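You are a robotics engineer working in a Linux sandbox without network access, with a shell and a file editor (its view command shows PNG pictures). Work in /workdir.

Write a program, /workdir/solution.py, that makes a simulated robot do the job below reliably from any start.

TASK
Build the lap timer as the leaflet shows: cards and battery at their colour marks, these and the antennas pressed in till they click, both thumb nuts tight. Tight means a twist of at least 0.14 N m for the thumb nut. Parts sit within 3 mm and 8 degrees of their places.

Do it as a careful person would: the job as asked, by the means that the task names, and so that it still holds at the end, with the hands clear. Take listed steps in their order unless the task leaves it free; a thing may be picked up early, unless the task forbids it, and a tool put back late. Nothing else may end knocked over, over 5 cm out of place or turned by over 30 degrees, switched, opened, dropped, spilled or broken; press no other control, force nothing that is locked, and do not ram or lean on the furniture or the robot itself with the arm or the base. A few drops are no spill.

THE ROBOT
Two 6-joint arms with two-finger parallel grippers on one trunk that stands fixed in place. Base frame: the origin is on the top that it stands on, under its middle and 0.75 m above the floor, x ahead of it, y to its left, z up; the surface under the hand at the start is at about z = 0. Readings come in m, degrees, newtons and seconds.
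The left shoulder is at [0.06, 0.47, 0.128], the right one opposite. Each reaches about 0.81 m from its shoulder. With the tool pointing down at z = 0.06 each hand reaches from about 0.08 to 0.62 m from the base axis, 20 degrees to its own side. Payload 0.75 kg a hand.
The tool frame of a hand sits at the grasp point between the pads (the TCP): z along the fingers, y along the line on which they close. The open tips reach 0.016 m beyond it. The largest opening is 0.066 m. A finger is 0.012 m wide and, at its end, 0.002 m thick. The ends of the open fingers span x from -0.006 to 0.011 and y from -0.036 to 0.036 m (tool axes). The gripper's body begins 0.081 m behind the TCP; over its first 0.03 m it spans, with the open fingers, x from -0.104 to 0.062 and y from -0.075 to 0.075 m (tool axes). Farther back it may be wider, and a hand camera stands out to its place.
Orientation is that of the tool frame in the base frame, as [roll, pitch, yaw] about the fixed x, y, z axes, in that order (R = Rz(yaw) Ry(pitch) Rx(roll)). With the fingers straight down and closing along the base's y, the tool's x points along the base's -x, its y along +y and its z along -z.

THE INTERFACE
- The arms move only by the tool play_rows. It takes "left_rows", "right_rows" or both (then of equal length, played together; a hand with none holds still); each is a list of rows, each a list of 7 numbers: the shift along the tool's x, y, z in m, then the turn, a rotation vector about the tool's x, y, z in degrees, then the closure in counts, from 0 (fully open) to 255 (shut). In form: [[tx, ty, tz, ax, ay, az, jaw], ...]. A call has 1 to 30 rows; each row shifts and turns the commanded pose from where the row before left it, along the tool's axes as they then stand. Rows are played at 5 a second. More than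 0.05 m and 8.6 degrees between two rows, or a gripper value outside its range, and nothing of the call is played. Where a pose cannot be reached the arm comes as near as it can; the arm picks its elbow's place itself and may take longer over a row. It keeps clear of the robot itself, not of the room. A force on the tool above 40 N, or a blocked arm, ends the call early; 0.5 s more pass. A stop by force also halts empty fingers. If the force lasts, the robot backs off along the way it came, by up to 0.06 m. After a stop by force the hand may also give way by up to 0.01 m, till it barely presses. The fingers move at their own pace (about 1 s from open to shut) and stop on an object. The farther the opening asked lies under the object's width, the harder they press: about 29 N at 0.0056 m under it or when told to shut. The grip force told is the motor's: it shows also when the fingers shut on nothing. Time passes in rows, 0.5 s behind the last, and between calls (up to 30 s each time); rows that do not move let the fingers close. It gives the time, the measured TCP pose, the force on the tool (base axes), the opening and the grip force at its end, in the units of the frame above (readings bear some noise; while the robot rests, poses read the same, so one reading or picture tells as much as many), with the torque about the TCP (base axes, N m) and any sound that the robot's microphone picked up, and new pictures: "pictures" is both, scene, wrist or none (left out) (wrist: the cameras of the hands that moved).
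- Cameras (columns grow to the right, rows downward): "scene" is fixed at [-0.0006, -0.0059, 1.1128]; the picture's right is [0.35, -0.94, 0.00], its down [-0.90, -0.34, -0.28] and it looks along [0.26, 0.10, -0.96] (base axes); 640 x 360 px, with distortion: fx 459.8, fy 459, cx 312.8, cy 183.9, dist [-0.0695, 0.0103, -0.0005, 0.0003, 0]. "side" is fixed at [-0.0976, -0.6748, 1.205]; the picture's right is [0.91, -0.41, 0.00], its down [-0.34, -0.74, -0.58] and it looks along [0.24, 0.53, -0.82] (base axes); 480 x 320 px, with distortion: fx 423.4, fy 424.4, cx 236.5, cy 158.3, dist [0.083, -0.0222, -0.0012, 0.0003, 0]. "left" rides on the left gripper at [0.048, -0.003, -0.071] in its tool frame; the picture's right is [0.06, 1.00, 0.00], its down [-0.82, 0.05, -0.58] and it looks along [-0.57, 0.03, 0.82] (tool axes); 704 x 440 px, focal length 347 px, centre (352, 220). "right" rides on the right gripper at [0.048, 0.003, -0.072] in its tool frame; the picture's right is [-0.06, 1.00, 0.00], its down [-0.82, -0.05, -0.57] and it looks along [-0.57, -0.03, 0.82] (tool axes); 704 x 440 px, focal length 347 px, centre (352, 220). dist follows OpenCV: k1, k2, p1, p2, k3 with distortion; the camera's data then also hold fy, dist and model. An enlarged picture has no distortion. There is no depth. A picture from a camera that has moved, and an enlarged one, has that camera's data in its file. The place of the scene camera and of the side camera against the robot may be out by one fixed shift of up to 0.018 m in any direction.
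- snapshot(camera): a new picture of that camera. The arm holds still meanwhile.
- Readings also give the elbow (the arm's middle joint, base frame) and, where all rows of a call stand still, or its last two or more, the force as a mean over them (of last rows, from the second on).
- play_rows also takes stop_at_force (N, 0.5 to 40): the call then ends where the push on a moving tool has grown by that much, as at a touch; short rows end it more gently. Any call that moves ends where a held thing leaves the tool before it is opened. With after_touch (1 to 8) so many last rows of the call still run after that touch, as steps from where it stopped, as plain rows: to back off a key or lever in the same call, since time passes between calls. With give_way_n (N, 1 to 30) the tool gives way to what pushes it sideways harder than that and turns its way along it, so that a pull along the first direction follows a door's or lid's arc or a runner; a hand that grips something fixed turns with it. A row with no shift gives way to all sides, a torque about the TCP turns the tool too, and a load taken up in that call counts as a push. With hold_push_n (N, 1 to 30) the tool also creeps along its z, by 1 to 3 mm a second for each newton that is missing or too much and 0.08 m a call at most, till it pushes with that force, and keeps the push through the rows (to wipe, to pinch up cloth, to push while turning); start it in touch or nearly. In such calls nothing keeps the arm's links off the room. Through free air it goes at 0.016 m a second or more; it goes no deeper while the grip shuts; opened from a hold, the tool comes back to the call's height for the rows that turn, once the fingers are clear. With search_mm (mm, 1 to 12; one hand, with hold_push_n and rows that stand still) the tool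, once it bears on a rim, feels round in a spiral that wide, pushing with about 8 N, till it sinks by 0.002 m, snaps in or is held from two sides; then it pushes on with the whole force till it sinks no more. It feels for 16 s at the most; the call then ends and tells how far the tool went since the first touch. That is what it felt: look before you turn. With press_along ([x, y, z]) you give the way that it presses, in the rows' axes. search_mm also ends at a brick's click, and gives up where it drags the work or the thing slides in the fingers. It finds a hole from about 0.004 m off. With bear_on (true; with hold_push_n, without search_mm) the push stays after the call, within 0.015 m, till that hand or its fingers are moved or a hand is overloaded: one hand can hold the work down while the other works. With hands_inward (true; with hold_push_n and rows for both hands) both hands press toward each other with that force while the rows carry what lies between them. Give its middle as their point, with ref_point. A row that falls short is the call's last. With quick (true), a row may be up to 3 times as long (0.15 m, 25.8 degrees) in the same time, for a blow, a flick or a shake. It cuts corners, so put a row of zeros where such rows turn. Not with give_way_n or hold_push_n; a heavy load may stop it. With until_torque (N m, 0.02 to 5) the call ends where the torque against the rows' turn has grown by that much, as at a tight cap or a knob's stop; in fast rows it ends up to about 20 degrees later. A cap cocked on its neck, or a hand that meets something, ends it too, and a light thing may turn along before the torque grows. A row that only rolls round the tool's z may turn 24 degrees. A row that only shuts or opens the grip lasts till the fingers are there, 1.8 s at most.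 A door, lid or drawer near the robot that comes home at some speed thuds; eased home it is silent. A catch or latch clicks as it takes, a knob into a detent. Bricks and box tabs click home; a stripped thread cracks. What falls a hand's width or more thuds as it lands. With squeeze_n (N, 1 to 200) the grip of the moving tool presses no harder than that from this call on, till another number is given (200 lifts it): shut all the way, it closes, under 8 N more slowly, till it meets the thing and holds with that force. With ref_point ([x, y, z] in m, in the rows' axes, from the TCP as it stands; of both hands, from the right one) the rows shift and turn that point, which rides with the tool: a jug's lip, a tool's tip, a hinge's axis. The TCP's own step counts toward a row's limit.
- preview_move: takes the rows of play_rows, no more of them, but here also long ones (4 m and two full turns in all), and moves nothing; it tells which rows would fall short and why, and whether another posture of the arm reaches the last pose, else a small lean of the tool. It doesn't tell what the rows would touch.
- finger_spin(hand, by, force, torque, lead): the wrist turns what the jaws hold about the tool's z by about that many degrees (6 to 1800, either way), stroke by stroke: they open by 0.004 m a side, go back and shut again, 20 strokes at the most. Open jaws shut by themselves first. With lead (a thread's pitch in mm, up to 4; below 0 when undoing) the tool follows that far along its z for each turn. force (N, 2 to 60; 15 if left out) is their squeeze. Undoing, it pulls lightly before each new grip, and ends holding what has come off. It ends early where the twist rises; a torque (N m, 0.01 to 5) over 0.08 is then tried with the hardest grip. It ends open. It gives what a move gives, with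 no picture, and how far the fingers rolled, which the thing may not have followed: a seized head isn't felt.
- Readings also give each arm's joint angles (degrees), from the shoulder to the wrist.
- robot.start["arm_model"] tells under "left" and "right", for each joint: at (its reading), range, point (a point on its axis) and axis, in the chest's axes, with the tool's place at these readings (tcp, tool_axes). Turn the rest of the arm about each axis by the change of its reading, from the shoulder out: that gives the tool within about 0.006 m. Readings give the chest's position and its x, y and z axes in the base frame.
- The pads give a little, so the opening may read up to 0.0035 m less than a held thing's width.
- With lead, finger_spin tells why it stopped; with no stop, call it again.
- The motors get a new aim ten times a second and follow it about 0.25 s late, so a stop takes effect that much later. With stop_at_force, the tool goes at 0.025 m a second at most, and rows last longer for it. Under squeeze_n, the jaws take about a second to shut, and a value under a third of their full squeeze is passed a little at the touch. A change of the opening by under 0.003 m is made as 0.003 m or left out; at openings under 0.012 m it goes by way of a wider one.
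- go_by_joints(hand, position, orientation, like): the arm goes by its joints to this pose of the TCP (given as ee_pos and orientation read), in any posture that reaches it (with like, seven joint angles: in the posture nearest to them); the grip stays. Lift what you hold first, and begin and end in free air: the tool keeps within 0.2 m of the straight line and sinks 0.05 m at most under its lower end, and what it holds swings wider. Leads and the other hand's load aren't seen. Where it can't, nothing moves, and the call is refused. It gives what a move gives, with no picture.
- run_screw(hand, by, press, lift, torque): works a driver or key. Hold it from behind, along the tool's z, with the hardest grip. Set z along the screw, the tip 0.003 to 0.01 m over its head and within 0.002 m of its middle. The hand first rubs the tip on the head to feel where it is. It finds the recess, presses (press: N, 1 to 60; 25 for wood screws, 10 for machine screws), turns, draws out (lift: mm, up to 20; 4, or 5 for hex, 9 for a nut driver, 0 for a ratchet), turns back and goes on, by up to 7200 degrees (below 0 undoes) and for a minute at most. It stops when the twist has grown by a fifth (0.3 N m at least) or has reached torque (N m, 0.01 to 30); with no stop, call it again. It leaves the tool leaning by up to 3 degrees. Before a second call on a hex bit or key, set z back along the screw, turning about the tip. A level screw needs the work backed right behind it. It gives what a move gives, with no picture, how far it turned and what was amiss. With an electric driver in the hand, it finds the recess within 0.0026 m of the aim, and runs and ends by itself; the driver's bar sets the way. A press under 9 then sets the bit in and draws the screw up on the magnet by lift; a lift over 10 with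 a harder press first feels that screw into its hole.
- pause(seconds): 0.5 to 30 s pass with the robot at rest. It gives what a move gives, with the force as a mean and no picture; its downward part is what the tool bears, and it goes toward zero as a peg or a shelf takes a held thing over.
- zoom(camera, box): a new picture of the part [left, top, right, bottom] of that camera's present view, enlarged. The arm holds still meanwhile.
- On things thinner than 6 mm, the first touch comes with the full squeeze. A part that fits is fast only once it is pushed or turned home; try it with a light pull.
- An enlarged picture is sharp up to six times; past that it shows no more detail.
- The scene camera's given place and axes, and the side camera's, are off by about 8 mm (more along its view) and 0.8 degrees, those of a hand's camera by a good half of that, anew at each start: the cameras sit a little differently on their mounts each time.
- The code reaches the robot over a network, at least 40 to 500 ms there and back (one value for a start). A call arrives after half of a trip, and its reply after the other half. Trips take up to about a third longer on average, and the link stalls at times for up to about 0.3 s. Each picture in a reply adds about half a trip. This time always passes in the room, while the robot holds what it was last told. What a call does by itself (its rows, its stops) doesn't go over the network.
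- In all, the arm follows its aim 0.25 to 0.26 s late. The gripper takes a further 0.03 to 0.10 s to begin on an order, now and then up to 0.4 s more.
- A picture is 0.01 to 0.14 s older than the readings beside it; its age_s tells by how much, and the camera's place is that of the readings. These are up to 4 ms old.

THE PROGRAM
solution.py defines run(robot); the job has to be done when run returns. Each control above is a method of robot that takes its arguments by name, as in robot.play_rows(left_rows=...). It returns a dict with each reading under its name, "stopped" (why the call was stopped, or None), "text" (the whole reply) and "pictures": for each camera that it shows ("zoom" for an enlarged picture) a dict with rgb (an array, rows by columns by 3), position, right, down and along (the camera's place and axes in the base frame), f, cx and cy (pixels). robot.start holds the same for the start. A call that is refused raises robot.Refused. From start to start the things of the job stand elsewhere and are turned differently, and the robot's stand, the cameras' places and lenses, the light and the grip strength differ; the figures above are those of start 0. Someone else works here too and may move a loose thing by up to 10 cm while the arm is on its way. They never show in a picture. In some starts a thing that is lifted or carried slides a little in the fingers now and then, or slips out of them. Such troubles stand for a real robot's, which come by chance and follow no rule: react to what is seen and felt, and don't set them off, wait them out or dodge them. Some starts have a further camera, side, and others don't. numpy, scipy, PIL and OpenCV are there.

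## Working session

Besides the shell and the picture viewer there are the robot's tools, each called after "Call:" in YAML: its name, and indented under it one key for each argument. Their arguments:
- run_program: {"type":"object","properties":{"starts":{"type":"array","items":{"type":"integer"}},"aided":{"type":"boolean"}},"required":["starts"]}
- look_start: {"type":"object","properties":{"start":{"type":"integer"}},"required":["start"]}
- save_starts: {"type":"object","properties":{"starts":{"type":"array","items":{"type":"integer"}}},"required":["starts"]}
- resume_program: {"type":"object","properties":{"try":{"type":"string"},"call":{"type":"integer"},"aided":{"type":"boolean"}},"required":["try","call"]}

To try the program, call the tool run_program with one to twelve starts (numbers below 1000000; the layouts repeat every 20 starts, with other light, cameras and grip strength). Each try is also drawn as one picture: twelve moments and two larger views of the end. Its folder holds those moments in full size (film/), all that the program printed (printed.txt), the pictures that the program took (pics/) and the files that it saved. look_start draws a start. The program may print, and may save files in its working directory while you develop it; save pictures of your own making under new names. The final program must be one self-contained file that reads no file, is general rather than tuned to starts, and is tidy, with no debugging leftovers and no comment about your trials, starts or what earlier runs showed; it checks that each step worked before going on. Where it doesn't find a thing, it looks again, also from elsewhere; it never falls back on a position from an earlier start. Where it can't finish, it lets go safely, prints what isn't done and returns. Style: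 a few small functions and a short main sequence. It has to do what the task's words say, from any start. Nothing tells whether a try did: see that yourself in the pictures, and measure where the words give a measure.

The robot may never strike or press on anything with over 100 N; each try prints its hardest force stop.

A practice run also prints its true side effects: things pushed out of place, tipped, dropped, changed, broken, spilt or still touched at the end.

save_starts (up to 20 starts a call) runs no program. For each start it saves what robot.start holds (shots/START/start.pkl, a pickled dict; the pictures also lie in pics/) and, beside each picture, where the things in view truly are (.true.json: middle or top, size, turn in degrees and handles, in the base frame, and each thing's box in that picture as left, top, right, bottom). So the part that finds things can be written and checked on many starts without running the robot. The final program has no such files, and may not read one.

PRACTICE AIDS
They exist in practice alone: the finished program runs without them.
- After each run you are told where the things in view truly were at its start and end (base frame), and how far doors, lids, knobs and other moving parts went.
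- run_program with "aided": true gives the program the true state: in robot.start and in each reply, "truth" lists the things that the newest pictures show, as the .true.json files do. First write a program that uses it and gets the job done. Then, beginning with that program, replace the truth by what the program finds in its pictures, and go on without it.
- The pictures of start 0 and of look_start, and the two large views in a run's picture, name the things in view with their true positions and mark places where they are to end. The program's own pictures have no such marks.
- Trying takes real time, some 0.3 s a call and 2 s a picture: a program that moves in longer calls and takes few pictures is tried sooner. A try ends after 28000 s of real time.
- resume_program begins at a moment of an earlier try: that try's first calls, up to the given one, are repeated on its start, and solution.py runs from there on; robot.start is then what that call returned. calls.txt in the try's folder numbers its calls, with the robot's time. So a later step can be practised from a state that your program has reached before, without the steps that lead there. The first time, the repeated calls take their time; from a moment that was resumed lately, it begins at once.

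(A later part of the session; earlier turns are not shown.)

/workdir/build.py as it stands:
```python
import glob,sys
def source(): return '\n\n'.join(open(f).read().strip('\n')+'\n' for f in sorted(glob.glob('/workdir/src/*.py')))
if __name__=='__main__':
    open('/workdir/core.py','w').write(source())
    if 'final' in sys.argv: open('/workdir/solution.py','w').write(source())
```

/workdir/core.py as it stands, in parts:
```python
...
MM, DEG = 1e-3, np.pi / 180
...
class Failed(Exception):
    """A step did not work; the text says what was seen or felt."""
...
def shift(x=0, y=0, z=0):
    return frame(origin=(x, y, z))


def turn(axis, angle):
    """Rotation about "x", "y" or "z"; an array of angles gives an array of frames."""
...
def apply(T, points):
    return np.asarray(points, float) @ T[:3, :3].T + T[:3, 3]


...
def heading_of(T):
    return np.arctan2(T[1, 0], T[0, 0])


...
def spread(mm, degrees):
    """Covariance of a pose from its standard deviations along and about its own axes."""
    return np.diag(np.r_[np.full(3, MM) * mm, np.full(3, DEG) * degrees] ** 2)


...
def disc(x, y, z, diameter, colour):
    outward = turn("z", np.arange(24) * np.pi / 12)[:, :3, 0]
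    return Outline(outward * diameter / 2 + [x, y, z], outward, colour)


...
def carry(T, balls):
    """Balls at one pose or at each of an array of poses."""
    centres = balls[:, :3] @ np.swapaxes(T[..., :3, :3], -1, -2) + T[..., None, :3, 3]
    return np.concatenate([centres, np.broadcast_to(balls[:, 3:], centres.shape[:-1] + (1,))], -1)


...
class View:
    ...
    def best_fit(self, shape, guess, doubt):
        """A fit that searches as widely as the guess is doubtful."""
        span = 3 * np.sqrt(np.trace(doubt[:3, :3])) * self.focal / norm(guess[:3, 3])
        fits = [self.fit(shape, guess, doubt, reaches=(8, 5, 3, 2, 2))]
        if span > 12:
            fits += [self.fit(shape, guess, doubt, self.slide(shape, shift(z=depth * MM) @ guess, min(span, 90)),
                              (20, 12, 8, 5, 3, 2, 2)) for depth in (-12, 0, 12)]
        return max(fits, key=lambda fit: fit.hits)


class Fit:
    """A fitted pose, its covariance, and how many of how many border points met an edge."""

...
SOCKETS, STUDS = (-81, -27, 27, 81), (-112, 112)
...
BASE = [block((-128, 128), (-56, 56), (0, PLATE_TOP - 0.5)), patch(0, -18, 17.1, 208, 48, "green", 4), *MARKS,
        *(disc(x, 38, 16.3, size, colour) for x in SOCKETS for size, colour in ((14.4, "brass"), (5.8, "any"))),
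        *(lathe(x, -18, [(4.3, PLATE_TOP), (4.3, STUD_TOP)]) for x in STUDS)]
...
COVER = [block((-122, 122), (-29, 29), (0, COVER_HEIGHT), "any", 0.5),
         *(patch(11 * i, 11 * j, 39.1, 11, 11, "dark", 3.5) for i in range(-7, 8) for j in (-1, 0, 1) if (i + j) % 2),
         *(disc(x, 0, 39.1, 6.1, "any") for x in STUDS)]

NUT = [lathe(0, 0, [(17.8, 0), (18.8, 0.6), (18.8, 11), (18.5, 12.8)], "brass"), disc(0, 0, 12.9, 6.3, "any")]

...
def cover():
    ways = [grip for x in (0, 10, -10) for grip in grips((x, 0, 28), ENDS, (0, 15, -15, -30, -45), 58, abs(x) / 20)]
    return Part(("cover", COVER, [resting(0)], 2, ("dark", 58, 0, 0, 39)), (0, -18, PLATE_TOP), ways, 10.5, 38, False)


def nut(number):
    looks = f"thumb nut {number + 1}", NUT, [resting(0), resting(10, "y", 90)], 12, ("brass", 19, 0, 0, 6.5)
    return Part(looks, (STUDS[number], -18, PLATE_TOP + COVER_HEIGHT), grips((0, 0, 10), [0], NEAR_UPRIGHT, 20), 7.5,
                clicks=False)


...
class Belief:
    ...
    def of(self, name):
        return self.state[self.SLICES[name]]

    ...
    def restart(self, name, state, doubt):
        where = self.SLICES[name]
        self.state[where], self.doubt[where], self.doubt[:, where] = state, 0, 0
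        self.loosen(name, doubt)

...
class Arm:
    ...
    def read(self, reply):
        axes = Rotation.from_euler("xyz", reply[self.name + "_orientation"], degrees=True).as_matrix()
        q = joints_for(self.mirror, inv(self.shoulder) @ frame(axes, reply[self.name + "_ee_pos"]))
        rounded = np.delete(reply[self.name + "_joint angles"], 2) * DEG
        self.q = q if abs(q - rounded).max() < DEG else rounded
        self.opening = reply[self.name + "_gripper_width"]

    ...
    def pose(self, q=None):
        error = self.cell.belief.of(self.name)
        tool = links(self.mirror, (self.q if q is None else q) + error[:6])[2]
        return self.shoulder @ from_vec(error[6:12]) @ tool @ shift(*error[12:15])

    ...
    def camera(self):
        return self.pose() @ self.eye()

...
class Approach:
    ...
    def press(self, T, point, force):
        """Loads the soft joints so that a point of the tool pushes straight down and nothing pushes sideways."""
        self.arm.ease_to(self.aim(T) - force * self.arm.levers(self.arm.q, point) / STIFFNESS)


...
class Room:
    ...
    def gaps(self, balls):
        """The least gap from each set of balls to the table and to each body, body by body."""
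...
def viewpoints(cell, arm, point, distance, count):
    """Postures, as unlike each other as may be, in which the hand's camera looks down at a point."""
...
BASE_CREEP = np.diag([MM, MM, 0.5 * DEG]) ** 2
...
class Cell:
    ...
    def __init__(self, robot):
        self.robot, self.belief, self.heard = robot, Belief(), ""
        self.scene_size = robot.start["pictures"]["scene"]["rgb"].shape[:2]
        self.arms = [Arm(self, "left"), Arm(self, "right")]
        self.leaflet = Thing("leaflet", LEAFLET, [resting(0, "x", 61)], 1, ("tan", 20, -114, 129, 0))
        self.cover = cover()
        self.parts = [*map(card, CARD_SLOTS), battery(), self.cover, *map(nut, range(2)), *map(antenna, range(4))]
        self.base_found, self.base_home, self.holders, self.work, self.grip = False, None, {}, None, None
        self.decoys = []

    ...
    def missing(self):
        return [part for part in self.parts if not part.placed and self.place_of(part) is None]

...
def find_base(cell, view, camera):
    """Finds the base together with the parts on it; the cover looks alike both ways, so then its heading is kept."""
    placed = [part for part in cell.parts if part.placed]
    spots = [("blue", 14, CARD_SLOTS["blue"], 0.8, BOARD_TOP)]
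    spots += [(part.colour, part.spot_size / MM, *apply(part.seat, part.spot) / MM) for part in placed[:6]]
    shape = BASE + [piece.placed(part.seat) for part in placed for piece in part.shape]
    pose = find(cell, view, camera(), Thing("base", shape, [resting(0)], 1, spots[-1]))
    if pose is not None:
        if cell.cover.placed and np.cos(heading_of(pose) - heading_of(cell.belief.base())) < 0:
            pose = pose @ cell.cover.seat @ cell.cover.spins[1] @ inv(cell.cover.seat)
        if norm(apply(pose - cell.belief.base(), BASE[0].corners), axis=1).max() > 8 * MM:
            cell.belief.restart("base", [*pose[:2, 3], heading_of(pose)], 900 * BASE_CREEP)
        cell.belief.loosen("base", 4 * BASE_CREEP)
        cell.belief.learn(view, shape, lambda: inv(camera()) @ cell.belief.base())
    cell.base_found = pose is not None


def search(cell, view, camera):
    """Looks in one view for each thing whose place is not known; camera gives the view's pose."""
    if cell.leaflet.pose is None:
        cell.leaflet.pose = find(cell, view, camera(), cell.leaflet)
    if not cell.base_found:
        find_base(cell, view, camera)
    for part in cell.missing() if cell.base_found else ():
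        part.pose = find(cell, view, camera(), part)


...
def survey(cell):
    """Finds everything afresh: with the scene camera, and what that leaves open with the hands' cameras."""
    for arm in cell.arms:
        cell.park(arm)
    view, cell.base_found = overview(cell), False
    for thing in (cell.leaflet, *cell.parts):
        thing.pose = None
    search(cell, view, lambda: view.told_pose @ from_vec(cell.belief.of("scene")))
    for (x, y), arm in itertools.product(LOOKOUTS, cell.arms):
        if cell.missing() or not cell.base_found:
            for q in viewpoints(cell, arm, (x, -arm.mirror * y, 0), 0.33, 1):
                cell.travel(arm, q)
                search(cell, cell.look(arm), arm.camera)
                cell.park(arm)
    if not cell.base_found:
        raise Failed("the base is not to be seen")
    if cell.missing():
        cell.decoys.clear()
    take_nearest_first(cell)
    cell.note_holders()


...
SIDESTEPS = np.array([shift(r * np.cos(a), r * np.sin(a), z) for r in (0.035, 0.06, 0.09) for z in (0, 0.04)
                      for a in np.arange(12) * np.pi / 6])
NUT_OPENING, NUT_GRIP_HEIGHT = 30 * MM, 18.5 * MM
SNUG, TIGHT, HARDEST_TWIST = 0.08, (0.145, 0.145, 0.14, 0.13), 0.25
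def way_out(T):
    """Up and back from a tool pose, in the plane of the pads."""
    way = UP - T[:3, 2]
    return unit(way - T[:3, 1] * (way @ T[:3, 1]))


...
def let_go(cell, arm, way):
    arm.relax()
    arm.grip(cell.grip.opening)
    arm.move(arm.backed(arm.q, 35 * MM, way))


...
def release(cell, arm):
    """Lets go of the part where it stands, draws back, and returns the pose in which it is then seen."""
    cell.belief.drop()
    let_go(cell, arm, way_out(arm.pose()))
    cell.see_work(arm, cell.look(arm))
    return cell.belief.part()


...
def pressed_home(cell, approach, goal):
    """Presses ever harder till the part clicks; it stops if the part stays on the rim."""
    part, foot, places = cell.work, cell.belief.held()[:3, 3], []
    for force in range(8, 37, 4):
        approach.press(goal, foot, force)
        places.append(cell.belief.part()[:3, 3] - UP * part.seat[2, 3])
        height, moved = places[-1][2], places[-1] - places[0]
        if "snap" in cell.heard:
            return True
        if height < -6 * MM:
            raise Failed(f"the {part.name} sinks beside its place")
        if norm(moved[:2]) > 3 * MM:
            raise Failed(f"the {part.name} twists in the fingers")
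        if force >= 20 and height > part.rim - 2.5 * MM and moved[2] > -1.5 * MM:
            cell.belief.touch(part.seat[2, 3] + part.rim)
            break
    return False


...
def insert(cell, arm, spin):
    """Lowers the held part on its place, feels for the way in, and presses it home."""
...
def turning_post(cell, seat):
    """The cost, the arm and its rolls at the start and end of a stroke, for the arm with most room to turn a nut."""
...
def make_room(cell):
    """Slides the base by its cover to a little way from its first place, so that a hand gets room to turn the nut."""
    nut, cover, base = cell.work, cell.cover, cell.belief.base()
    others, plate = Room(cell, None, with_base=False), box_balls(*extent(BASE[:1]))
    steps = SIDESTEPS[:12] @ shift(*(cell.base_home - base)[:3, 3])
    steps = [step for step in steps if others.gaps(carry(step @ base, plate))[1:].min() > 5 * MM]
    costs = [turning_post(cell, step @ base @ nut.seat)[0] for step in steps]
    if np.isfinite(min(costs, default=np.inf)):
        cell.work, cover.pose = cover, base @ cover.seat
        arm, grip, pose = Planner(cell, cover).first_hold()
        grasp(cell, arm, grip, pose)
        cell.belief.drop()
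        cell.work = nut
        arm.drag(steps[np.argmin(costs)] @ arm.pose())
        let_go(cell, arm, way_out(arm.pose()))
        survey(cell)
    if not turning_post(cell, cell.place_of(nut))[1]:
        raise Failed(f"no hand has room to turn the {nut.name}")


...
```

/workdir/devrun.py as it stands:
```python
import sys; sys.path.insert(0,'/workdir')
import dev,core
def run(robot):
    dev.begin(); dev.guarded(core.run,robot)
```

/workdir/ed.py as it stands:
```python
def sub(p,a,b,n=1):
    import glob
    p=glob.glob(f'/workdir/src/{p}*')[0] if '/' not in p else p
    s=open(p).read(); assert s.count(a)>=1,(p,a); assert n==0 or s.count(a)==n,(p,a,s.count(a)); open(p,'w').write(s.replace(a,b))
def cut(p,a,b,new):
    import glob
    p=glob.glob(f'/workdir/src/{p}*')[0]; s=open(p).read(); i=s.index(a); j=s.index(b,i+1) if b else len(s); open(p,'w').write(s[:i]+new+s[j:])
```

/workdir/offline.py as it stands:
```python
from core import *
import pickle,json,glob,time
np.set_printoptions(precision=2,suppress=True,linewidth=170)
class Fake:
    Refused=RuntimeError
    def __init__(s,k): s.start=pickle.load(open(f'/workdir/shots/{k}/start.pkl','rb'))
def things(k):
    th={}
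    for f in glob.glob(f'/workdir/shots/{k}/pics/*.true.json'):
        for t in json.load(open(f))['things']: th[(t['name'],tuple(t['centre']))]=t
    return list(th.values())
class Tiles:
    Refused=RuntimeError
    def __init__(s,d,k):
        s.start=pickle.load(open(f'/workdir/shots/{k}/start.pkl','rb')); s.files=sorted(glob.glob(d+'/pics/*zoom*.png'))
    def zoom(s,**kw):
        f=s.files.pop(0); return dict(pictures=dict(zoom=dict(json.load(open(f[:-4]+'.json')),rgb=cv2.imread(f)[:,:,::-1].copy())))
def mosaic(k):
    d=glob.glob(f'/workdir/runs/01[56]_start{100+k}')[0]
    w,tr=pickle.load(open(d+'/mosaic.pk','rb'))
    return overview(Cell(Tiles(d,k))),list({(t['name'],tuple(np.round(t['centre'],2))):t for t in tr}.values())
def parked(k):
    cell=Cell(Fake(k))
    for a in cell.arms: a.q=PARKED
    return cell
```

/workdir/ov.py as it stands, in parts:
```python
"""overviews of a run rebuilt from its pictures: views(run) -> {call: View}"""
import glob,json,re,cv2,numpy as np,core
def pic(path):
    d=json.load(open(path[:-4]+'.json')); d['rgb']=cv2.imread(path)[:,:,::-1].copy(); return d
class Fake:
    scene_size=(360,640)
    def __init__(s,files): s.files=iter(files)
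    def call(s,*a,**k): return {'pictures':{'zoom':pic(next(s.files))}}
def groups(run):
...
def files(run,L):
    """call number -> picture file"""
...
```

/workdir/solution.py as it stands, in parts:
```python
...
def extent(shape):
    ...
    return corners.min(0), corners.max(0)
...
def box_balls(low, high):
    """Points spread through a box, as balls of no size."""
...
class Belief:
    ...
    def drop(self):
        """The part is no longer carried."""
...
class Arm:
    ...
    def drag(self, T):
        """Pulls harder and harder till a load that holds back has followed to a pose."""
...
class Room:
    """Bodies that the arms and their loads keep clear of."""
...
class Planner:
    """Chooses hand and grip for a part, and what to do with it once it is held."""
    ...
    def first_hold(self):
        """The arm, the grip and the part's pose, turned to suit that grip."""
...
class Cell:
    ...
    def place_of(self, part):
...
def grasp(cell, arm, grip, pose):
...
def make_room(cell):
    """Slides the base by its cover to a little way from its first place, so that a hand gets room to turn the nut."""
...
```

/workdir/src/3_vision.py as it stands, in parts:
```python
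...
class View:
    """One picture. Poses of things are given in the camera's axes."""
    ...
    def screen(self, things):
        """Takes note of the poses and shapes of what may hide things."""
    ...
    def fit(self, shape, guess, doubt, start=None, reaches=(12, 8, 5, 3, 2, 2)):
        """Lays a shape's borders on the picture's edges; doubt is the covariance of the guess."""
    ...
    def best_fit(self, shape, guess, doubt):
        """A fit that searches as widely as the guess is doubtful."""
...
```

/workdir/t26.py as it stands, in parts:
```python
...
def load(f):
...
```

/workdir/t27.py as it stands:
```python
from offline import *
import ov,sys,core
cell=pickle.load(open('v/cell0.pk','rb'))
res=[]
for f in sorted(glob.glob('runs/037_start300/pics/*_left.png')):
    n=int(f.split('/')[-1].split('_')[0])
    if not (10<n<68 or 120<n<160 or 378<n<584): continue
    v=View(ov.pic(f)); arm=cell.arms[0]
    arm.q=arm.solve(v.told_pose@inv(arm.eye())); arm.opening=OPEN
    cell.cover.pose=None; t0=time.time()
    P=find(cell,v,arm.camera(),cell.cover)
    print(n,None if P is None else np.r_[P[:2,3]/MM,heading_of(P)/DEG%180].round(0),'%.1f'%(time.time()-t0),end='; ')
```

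View /workdir/v/a.png

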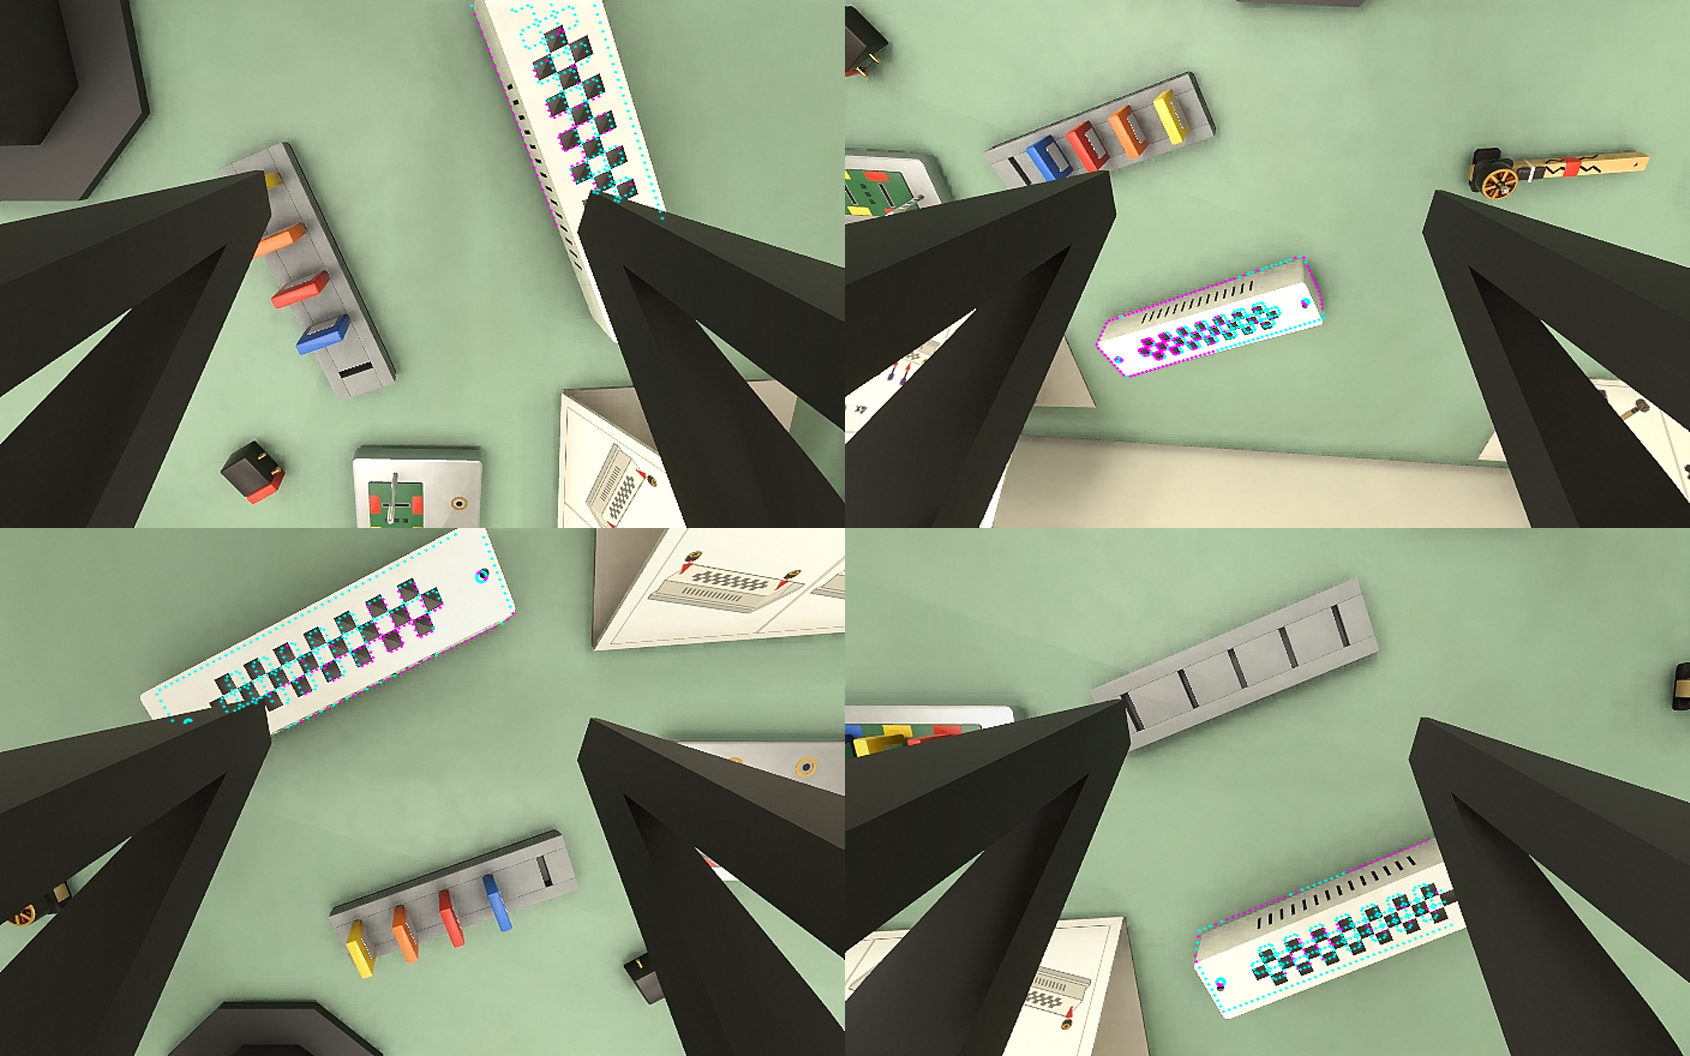

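```bash
cd /workdir && cat > t29.py <<'E'
from offline import *
import ov,sys,re
from t26 import load
cell=pickle.load(open('v/cell0.pk','rb'))
for d in sys.argv[1:]:
    L={r['n']:r for r in load(f'runs/{d}/log.pk')}; F=ov.files(d,L); txt=open(f'runs/{d}/log.txt').read()
    n6=int(re.search(r'(\d+) t\d+ CHECKPOINT 6',txt).group(1))
    out=[]
    for n in sorted(set(map(int,re.findall(r'(\d+) +see cover',txt)))):
        if 'zoom' in F[n]: continue
        ck=max((int(m.group(1)),m.group(2)) for m in re.finditer(r'(\d+) t\d+ CHECKPOINT (\d+)',txt) if int(m.group(1))<=n)[1]
        cell=pickle.load(open(f'runs/{d}/ck_{ck}.pk','rb'))[0]
        tr=[t for t in L[n]['truth'] if t['name']=='cover' or 'cover' in t['name']]
        if not tr: continue
        for a in cell.arms: a.read(L[n])
        arm=cell.arms['right' in F[n]]; v=View(ov.pic(F[n])); t=tr[0]
        P=shift(*t['centre'])@turn('z',t['yaw']*DEG)@shift(z=-.0195)
        cell.screen(v,arm.camera(),cell.cover); g=inv(arm.camera())@P
        f=v.best_fit(COVER,g,spread(3,1.5)); 
        sc=[(lambda f:2*f.hits-f.count)(v.fit(COVER,f.pose@shift(x*MM),spread(2,1),reaches=(3,2,2))) for x in (0,22,-22,44,-44)]
        out.append(f"{'*' if n<n6 else ''}{f.hits}/{f.count}:{sc[0]-max(sc[1:])}"+('' if abs((inv(g)@f.pose)[0,3])<.009 else '(off)'))
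    print(d,' '.join(out),flush=True)
E
export OMP_NUM_THREADS=1; (python3 t29.py 035_start281 035_start282 035_start283 035_start285 035_start286 035_start288 > /tmp/a.txt 2>&1 &  python3 t29.py 035_start289 035_start292 035_start294 035_start297 035_start298 035_start299 > /tmp/b.txt 2>&1; wait); cat /tmp/a.txt /tmp/b.txt
```

```text
035_start281 *267/267:52 *267/267:48 *208/209:-4 *208/209:-2 269/275:43 109/122:56 124/133:75 119/148:18 118/157:8 11/13:17 121/135:46 133/136:10 119/121:27
035_start282 *282/282:108 *249/249:42 *223/223:3 *223/223:3 276/283:49 68/81:46 65/80:43 122/131:71 114/125:57 0/8:0 169/172:2 205/218:37 144/151:1
035_start283 *300/301:101 *299/299:100 *295/296:77 *296/296:83 294/298:93 50/79:14 52/79:21 134/146:68 102/126:63 45/56:32 26/26:0 25/26:4 16/16:4
035_start285 *280/280:101 *277/277:97 *271/271:61 *271/271:61 275/278:93 81/98:60 86/99:67 285/299:39 256/257:22 173/173:20 58/59:7 142/143:29 210/210:13
035_start286 *306/308:102 *291/291:59 *241/241:2 *236/240:-1 286/298:54 296/300:94 264/277:105 56/59:50 58/60:59 68/69:13 56/56:12 146/146:36 32/32:13
035_start288 *277/277:100 *278/278:95 *272/277:63 *269/275:63 272/276:87 131/189:-17(off) 135/177:19 27/62:4 30/68:2 168/180:-2(off) 150/151:8 30/30:30 7/20:4
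035_start289 *287/287:98 *296/296:64 *232/236:3 *233/236:4 305/305:70 362/394:173 369/391:176 245/268:16 262/277:29 88/101:20 150/151:9 138/138:5 81/91:41
035_start292 *262/278:83 *257/276:75 *270/270:60 *277/277:100 *295/295:77 *289/293:77 *285/287:61 *285/288:61 273/294:80 219/253:91 241/254:86 266/280:28 270/285:25 49/55:7 212/213:3 213/214:3 45/46:14 33/37:34
035_start294 *265/265:82 *275/276:54 *207/209:-5 *206/209:-13 281/285:72 95/106:66 105/116:73 207/226:27 211/211:11 137/150:-3 207/227:58 69/76:14 105/180:15
035_start297 *295/296:101 *296/297:97 *294/296:65 *295/296:63 292/299:83 55/78:12 61/81:19 148/181:26 167/201:35 0/8:0 0/8:0 24/75:-9 25/26:4 259/264:25
035_start298 *305/305:105 *276/276:47 *238/242:3 *241/242:1 295/301:56 116/130:18 142/159:22 62/78:-7 65/80:-8 14/33:5 128/140:38 201/214:39 119/119:21
035_start299 *302/303:105 *258/258:37 *212/213:0 *287/287:62 *279/280:99 *277/277:98 *277/279:63 *277/279:63 275/278:94 43/60:15 41/61:15 105/121:52 109/130:46 239/239:10 163/165:28 145/145:23 117/150:13
```

```bash
cd /workdir && cat > /tmp/e.py <<'E'
import sys; sys.path.insert(0,'/workdir')
from ed import *
sub('3',"""                              (20, 12, 8, 5, 3, 2, 2)) for depth in (-12, 0, 12)]
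        return max(fits, key=lambda fit: fit.hits)
""","""                              (20, 12, 8, 5, 3, 2, 2)) for depth in (-12, 0, 12)]
        best = max(fits, key=lambda fit: fit.hits)
        repeats = best.pose @ CHEQUER_REPEATS if shape is COVER else []
        fits = [best] + [self.fit(shape, T, doubt, reaches=(3, 2, 2)) for T in repeats]
        return max(fits, key=lambda fit: 2 * fit.hits - fit.count + 25 * (fit is best))
""")
sub('3','"""A fit that searches as widely as the guess is doubtful."""','"""A fit that searches as widely as the guess is doubtful, and along the cover past like squares."""')
sub('4',"""         *(disc(x, 0, 39.1, 6.1, "any") for x in STUDS)]
""","""         *(disc(x, 0, 39.1, 6.1, "any") for x in STUDS)]
CHEQUER_REPEATS = np.array([shift(x * MM) for x in (22, -22, 44, -44)])
""")
sub('7',"self.decoys = []","self.decoys, self.vain_searches = [], 0")
sub('8',"for q in viewpoints(cell, arm, (x, -arm.mirror * y, 0), 0.33, 1):","for q in viewpoints(cell, arm, (x, -arm.mirror * y, 0), 0.33, 1 + cell.vain_searches)[-1:]:")
sub('8',"""    if not cell.base_found:
        raise Failed("the base is not to be seen")
    if cell.missing():
        cell.decoys.clear()
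""","""    if cell.missing() or not cell.base_found:
        cell.decoys.clear()
        cell.vain_searches += 1
    if not cell.base_found:
        raise Failed("the base is not to be seen")
""")
sub('9',"""        if "snap" in cell.heard:
            return True
""","""        if "snap" in cell.heard:
            approach.press(goal, foot, force + 4)
            return True
""")
sub('9','"""Presses ever harder till the part clicks; it stops if the part stays on the rim."""','"""Presses ever harder till the part clicks, and once more to bed it; it stops if the part stays on the rim."""')
E
python3 /tmp/e.py && python3 build.py && python3 t27.py; echo; cat > t30.py <<'E'
from offline import *
import core
for f in ('v/cell13.pk','runs/032_start253/ck_n6.pk','runs/032_start253/ck_n7.pk'):
    cell=pickle.load(open(f,'rb')); cell=cell[0] if isinstance(cell,tuple) else cell
    for p in cell.parts[:6]: p.placed=True
    base=cell.belief.base(); print(f,cell.belief.of('base'),cell.leaflet.pose[:2,3])
    for nut_ in cell.parts[6:8]:
        cell.work=nut_
        print(nut_.name,'now',turning_post(cell,base@nut_.seat)[0])
        if np.isfinite(turning_post(cell,base@nut_.seat)[0]): continue
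        for r in (10,15,20,25,30,35):
            print(r,' '.join('%5.1f'%turning_post(cell,shift(r*MM*np.cos(a),r*MM*np.sin(a))@base@nut_.seat)[0] for a in np.arange(12)*np.pi/6))
E
python3 t30.py; grep -A30 MAKE_ROOM runs/032_start253/log.txt | cut -c1-150
```

```text
18 None 1.8; 30 [454. 448. 115.] 3.0; 41 None 2.7; 52 None 2.0; 63 [456. 422. 116.] 2.1; 66 None 0.9; 121 None 2.6; 133 [465. 404. 115.] 3.6; 142 None 0.4; 154 None 0.0; 379 None 2.5; 389 [465. 404. 115.] 2.5; 398 None 0.8; 409 None 1.7; 429 None 2.4; 438 [473. 414. 113.] 1.7; 446 None 0.4; 456 None 1.2; 476 None 2.5; 487 [464. 404. 115.] 2.4; 495 None 0.0; 505 None 0.9; 525 None 1.8; 535 [472. 409. 115.] 1.7; 542 None 2.0; 553 None 0.9; 572 None 1.9; 582 [461. 412. 116.] 2.5; 
v/cell13.pk [0.2  0.01 3.12] [ 0.4  -0.13]
thumb nut 1 now 1.527960449390115
thumb nut 2 now inf
10   inf   inf   inf   inf   inf   inf   inf   inf   inf   inf   inf   inf
15   inf   inf   inf   inf   inf   inf   inf   inf   inf   inf   inf   inf
20   inf   inf   inf   inf   inf   inf   inf   inf   inf   inf   inf   inf
25   inf   inf   inf   inf   inf   inf   inf   inf   inf   inf   inf   inf
30   2.8   inf   inf   inf   inf   inf   inf   inf   inf   inf   inf   inf
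35   1.8   1.8   inf   inf   inf   inf   inf   inf   inf   inf   inf   2.9
runs/032_start253/ck_n6.pk [0.21 0.01 3.12] [ 0.41 -0.12]
thumb nut 1 now 1.5221553786753939
thumb nut 2 now inf
10   inf   inf   inf   inf   inf   inf   inf   inf   inf   inf   inf   inf
15   inf   inf   inf   inf   inf   inf   inf   inf   inf   inf   inf   inf
20   inf   inf   inf   inf   inf   inf   inf   inf   inf   inf   inf   inf
25   2.6   3.0   inf   inf   inf   inf   inf   inf   inf   inf   inf   inf
30   1.8   1.8   inf   inf   inf   inf   inf   inf   inf   inf   inf   1.9
35   1.8   1.7   2.7   inf   inf   inf   inf   inf   inf   inf   inf   1.8
runs/032_start253/ck_n7.pk [0.24 0.03 3.14] [ 0.41 -0.13]
thumb nut 1 now 1.5161064495835372
thumb nut 2 now 1.7757498939422525
 597 t868 MAKE_ROOM 
 603    see cover 238/252   -0.3 0.1 0.0 -0.2 -0.0 0.2 | res -0.0 0.0 0.0 -0.1 -0.0 0.0
 606    land -0.2 0.2 0.5
 607    see cover 243/250   -0.0 -0.0 -0.0 -0.2 0.1 -0.0 | res -0.0 0.0 -0.0 -0.1 0.0 -0.0
 610    land -1.0 -0.3 -0.3
 611    shut 57.3
 619 t901 SURVEY
 630    see base 589/671   0.0 0.0 -2.8 -0.2 0.6 0.0 | res -0.2 -0.2 -2.1 -0.1 0.2 0.0
 630   base 235.1 26.2 179.7 | le_(409,-125) an(252,-130) an(255,-178) an(257,-226) an(259,-274) missing []
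 630 t904 CHECKPOINT n7
 630 t904 TIGHTEN 
 635    see part 77/97   -0.0 -0.6 0.8 -2.1 0.6 -0.1 | res 0.0 0.2 0.4 -2.1 0.6 -0.1
 635    nut -0.0 -0.7 3.4 tilt 0.0 [([0.229, 0.024, 0.031], 180.0), ([0.117, 0.044, 0.066], -143.0), ([0.341, 0.042, 0.061], -91.0)]
 638    land -0.3 -0.1 -0.0
 640    shut 18.3
 641    twist Tz 0.06 w 0.0183 33.2 nut at 0.4 0.5 14.3
 644   stroke 0.08 turned 200 of 200 False
 646    see part 80/96   0.2 -0.7 0.5 -1.9 -1.0 0.0 | res 0.0 0.1 0.3 -1.8 -1.0 0.0
 646    nut 0.2 -1.6 3.6 tilt 0.1 [([0.229, 0.025, 0.031], 179.0), ([0.117, 0.045, 0.066], 16.0), ([0.341, 0.042, 0.061], -92.0)]
 649    land -0.1 -0.1 -0.1
 651    shut 18.3
 652    twist Tz 0.13 w 0.0187 33.3 nut at -1.0 0.3 13.6
 655   stroke 0.08 turned 199 of 200 False
 657    see part 66/95  J0 -0.3 -1.5 -0.5 -2.5 1.0 -0.0 | res -0.0 -0.2 -0.5 -2.4 1.0 -0.0
 657    nut -0.1 -2.9 3.5 tilt 0.1 [([0.229, 0.025, 0.031], 179.0), ([0.117, 0.046, 0.065], 176.0), ([0.341, 0.042, 0.061], -92.0)]
 660    land 0.1 -0.2 -0.2
 662    shut 18.3
 663    twist Tz 0.08 w 0.0183 33.5 nut at -0.4 0.3 13.6
 666   stroke 0.08 turned 199 of 200 False
 668    see part 75/96   0.3 -1.0 -0.5 -1.4 -0.9 0.4 | res -0.0 -0.2 -0.4 -1.4 -0.9 0.3
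 668    nut 0.2 -3.7 3.5 tilt 0.2 [([0.229, 0.026, 0.031], 179.0), ([0.118, 0.048, 0.065], -25.0), ([0.342, 0.042, 0.061], -92.0)]
```

```bash
cd /workdir && cat > /tmp/e.py <<'E'
import sys; sys.path.insert(0,'/workdir')
from ed import *
sub('9',"""NUT_OPENING, NUT_GRIP_HEIGHT =""","""SLIDES = np.array([shift(r * np.cos(a), r * np.sin(a)) for r in (0.027, 0.031, 0.035)
                   for a in np.arange(24) * np.pi / 12])
NUT_OPENING, NUT_GRIP_HEIGHT =""")
cut('9',"    steps = SIDESTEPS[:12] @","        cell.work, cover.pose","""    steps = SLIDES @ shift(*(cell.base_home - base)[:3, 3])
    costs = [turning_post(cell, step @ base @ nut.seat)[0] + norm(slide[:3, 3]) / (10 * MM)
             if others.gaps(carry(step @ base, plate))[1:].min() > 5 * MM else np.inf
             for slide, step in zip(SLIDES, steps)]
    if np.isfinite(min(costs)):
""")
sub('9',"""        let_go(cell, arm, way_out(arm.pose()))
        survey(cell)
""","""        cell.belief.of("base")[:2] += steps[np.argmin(costs)][:2, 3]
        let_go(cell, arm, way_out(arm.pose()))
        survey(cell)
""")
sub('8',"""        if norm(apply(pose - cell.belief.base(), BASE[0].corners), axis=1).max() > 8 * MM:
            cell.belief.restart("base", [*pose[:2, 3], heading_of(pose)], 900 * BASE_CREEP)
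""","""        jump = norm(apply(pose - cell.belief.base(), BASE[0].corners), axis=1).max()
        if jump > 8 * MM:
            cell.belief.restart("base", [*pose[:2, 3], heading_of(pose)], 900 * BASE_CREEP)
        if jump > 40 * MM:
            cell.base_home = pose
""")
E
python3 /tmp/e.py && python3 build.py && sed -n '/^def make_room/,/^def stand_over/p' core.py; export OMP_NUM_THREADS=1; (python3 t5.py 0 1 2 3 4 5 6 7 8 9 > /tmp/a.txt 2>&1 &  python3 t5.py 10 11 12 13 14 15 16 17 18 19 > /tmp/b.txt 2>&1; wait); cat /tmp/a.txt /tmp/b.txt
```

```text
def make_room(cell):
    """Slides the base by its cover to a little way from its first place, so that a hand gets room to turn the nut."""
    nut, cover, base = cell.work, cell.cover, cell.belief.base()
    others, plate = Room(cell, None, with_base=False), box_balls(*extent(BASE[:1]))
    steps = SLIDES @ shift(*(cell.base_home - base)[:3, 3])
    costs = [turning_post(cell, step @ base @ nut.seat)[0] + norm(slide[:3, 3]) / (10 * MM)
             if others.gaps(carry(step @ base, plate))[1:].min() > 5 * MM else np.inf
             for slide, step in zip(SLIDES, steps)]
    if np.isfinite(min(costs)):
        cell.work, cover.pose = cover, base @ cover.seat
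        arm, grip, pose = Planner(cell, cover).first_hold()
        grasp(cell, arm, grip, pose)
        cell.belief.drop()
        cell.work = nut
        arm.drag(steps[np.argmin(costs)] @ arm.pose())
        cell.belief.of("base")[:2] += steps[np.argmin(costs)][:2, 3]
        let_go(cell, arm, way_out(arm.pose()))
        survey(cell)
    if not turning_post(cell, cell.place_of(nut))[1]:
        raise Failed(f"no hand has room to turn the {nut.name}")


def stand_over(cell, arm, roll):
0 32s [-8.88 14.29] [2. 1. 1. 2. 2. 1. 1. 1. 1. 1. 1. 2.]
1 35s [-10.82   4.88] [1. 1. 1. 1. 2. 1. 1. 1. 1. 2. 2. 1.]
2 35s [-17.03  16.13] [2. 1. 2. 3. 2. 3. 3. 4. 2. 3. 3. 4.]
3 30s [-3.59 14.02] [1. 1. 1. 1. 1. 1. 1. 1. 2. 2. 2. 2.]
4 42s [8.43 5.55] [2. 3. 2. 3. 2. 2. 2. 2. 1. 2. 2. 2.]
5 32s [-10.17   6.07] [3. 3. 3. 3. 3. 4. 1. 1. 0. 1. 1. 1.]
6 34s [-9.37 -3.79] [2. 3. 3. 2. 2. 1. 1. 2. 1. 2. 1. 1.]
7 35s [27.08 -1.79] [1. 2. 1. 2. 2. 2. 2. 2. 2. 2. 2. 3.]
8 34s [-7.69  2.86] [1. 1. 1. 1. 0. 1. 3. 2. 2. 3. 3. 3.]
9 40s [  7.79 -17.67] [1. 1. 1. 1. 2. 1. 1. 2. 1. 2. 2. 1.]
10 36s [10.81 -0.01] [1. 2. 2. 2. 2. 2. 1. 1. 1. 1. 2. 1.]
11 43s [-9.8   6.58] [1. 1. 1. 1. 1. 1. 2. 1. 1. 1. 1. 1.]
12 39s [ 2.65 -6.15] [3. 3. 3. 4. 2. 4. 2. 1. 2. 2. 2. 2.]
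13 34s [7.67 7.76] [2. 2. 2. 2. 1. 1. 2. 2. 1. 1. 1. 2.]
14 35s [-5.49 -2.32] [3. 2. 2. 2. 2. 2. 1. 2. 1. 1. 1. 1.]
15 34s [7.16 5.43] [3. 4. 3. 3. 2. 3. 2. 2. 3. 2. 2. 3.]
16 38s [ 6.39 -1.97] [2. 1. 2. 2. 1. 2. 1. 1. 0. 1. 1. 1.]
17 36s [-8.17  3.23] [2. 3. 2. 2. 1. 3. 2. 3. 3. 3. 3. 3.]
18 44s [20.48  5.06] [3. 3. 3. 2. 4. 2. 3. 4. 3. 3. 5. 4.]
19 39s [11.67 14.56] [2. 3. 2. 2. 2. 3. 2. 3. 1. 1. 2. 3.]
```

```bash
cd /workdir && cat > /tmp/e.py <<'E'
import sys; sys.path.insert(0,'/workdir')
from ed import *
cut('9','def make_room',"    if not turning_post(cell, cell.place_of(nut))[1]:",'''def make_room(cell):
    """Slides the base by its cover to a little way from its first place, so that a hand gets room to turn the nut."""
    def cost(step):
        if others.gaps(carry(step @ base, plate))[1:].min() < 5 * MM:
            return np.inf
        return turning_post(cell, step @ base @ nut.seat)[0] + norm((step - homeward)[:3, 3]) / (10 * MM)

    nut, cover, base = cell.work, cell.cover, cell.belief.base()
    others, plate = Room(cell, None, with_base=False), box_balls(*extent(BASE[:1]))
    homeward = shift(*(cell.base_home - base)[:3, 3])
    step = min(SLIDES @ homeward, key=cost)
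    if np.isfinite(cost(step)):
        cell.work, cover.pose = cover, base @ cover.seat
        arm, grip, pose = Planner(cell, cover).first_hold()
        grasp(cell, arm, grip, pose)
        cell.belief.drop()
        cell.work = nut
        arm.drag(step @ arm.pose())
        cell.belief.of("base")[:2] += step[:2, 3]
        let_go(cell, arm, way_out(arm.pose()))
        survey(cell)
''')
E
python3 /tmp/e.py && python3 build.py && cp devrun.py solution.py
```

```text
(no output)
```

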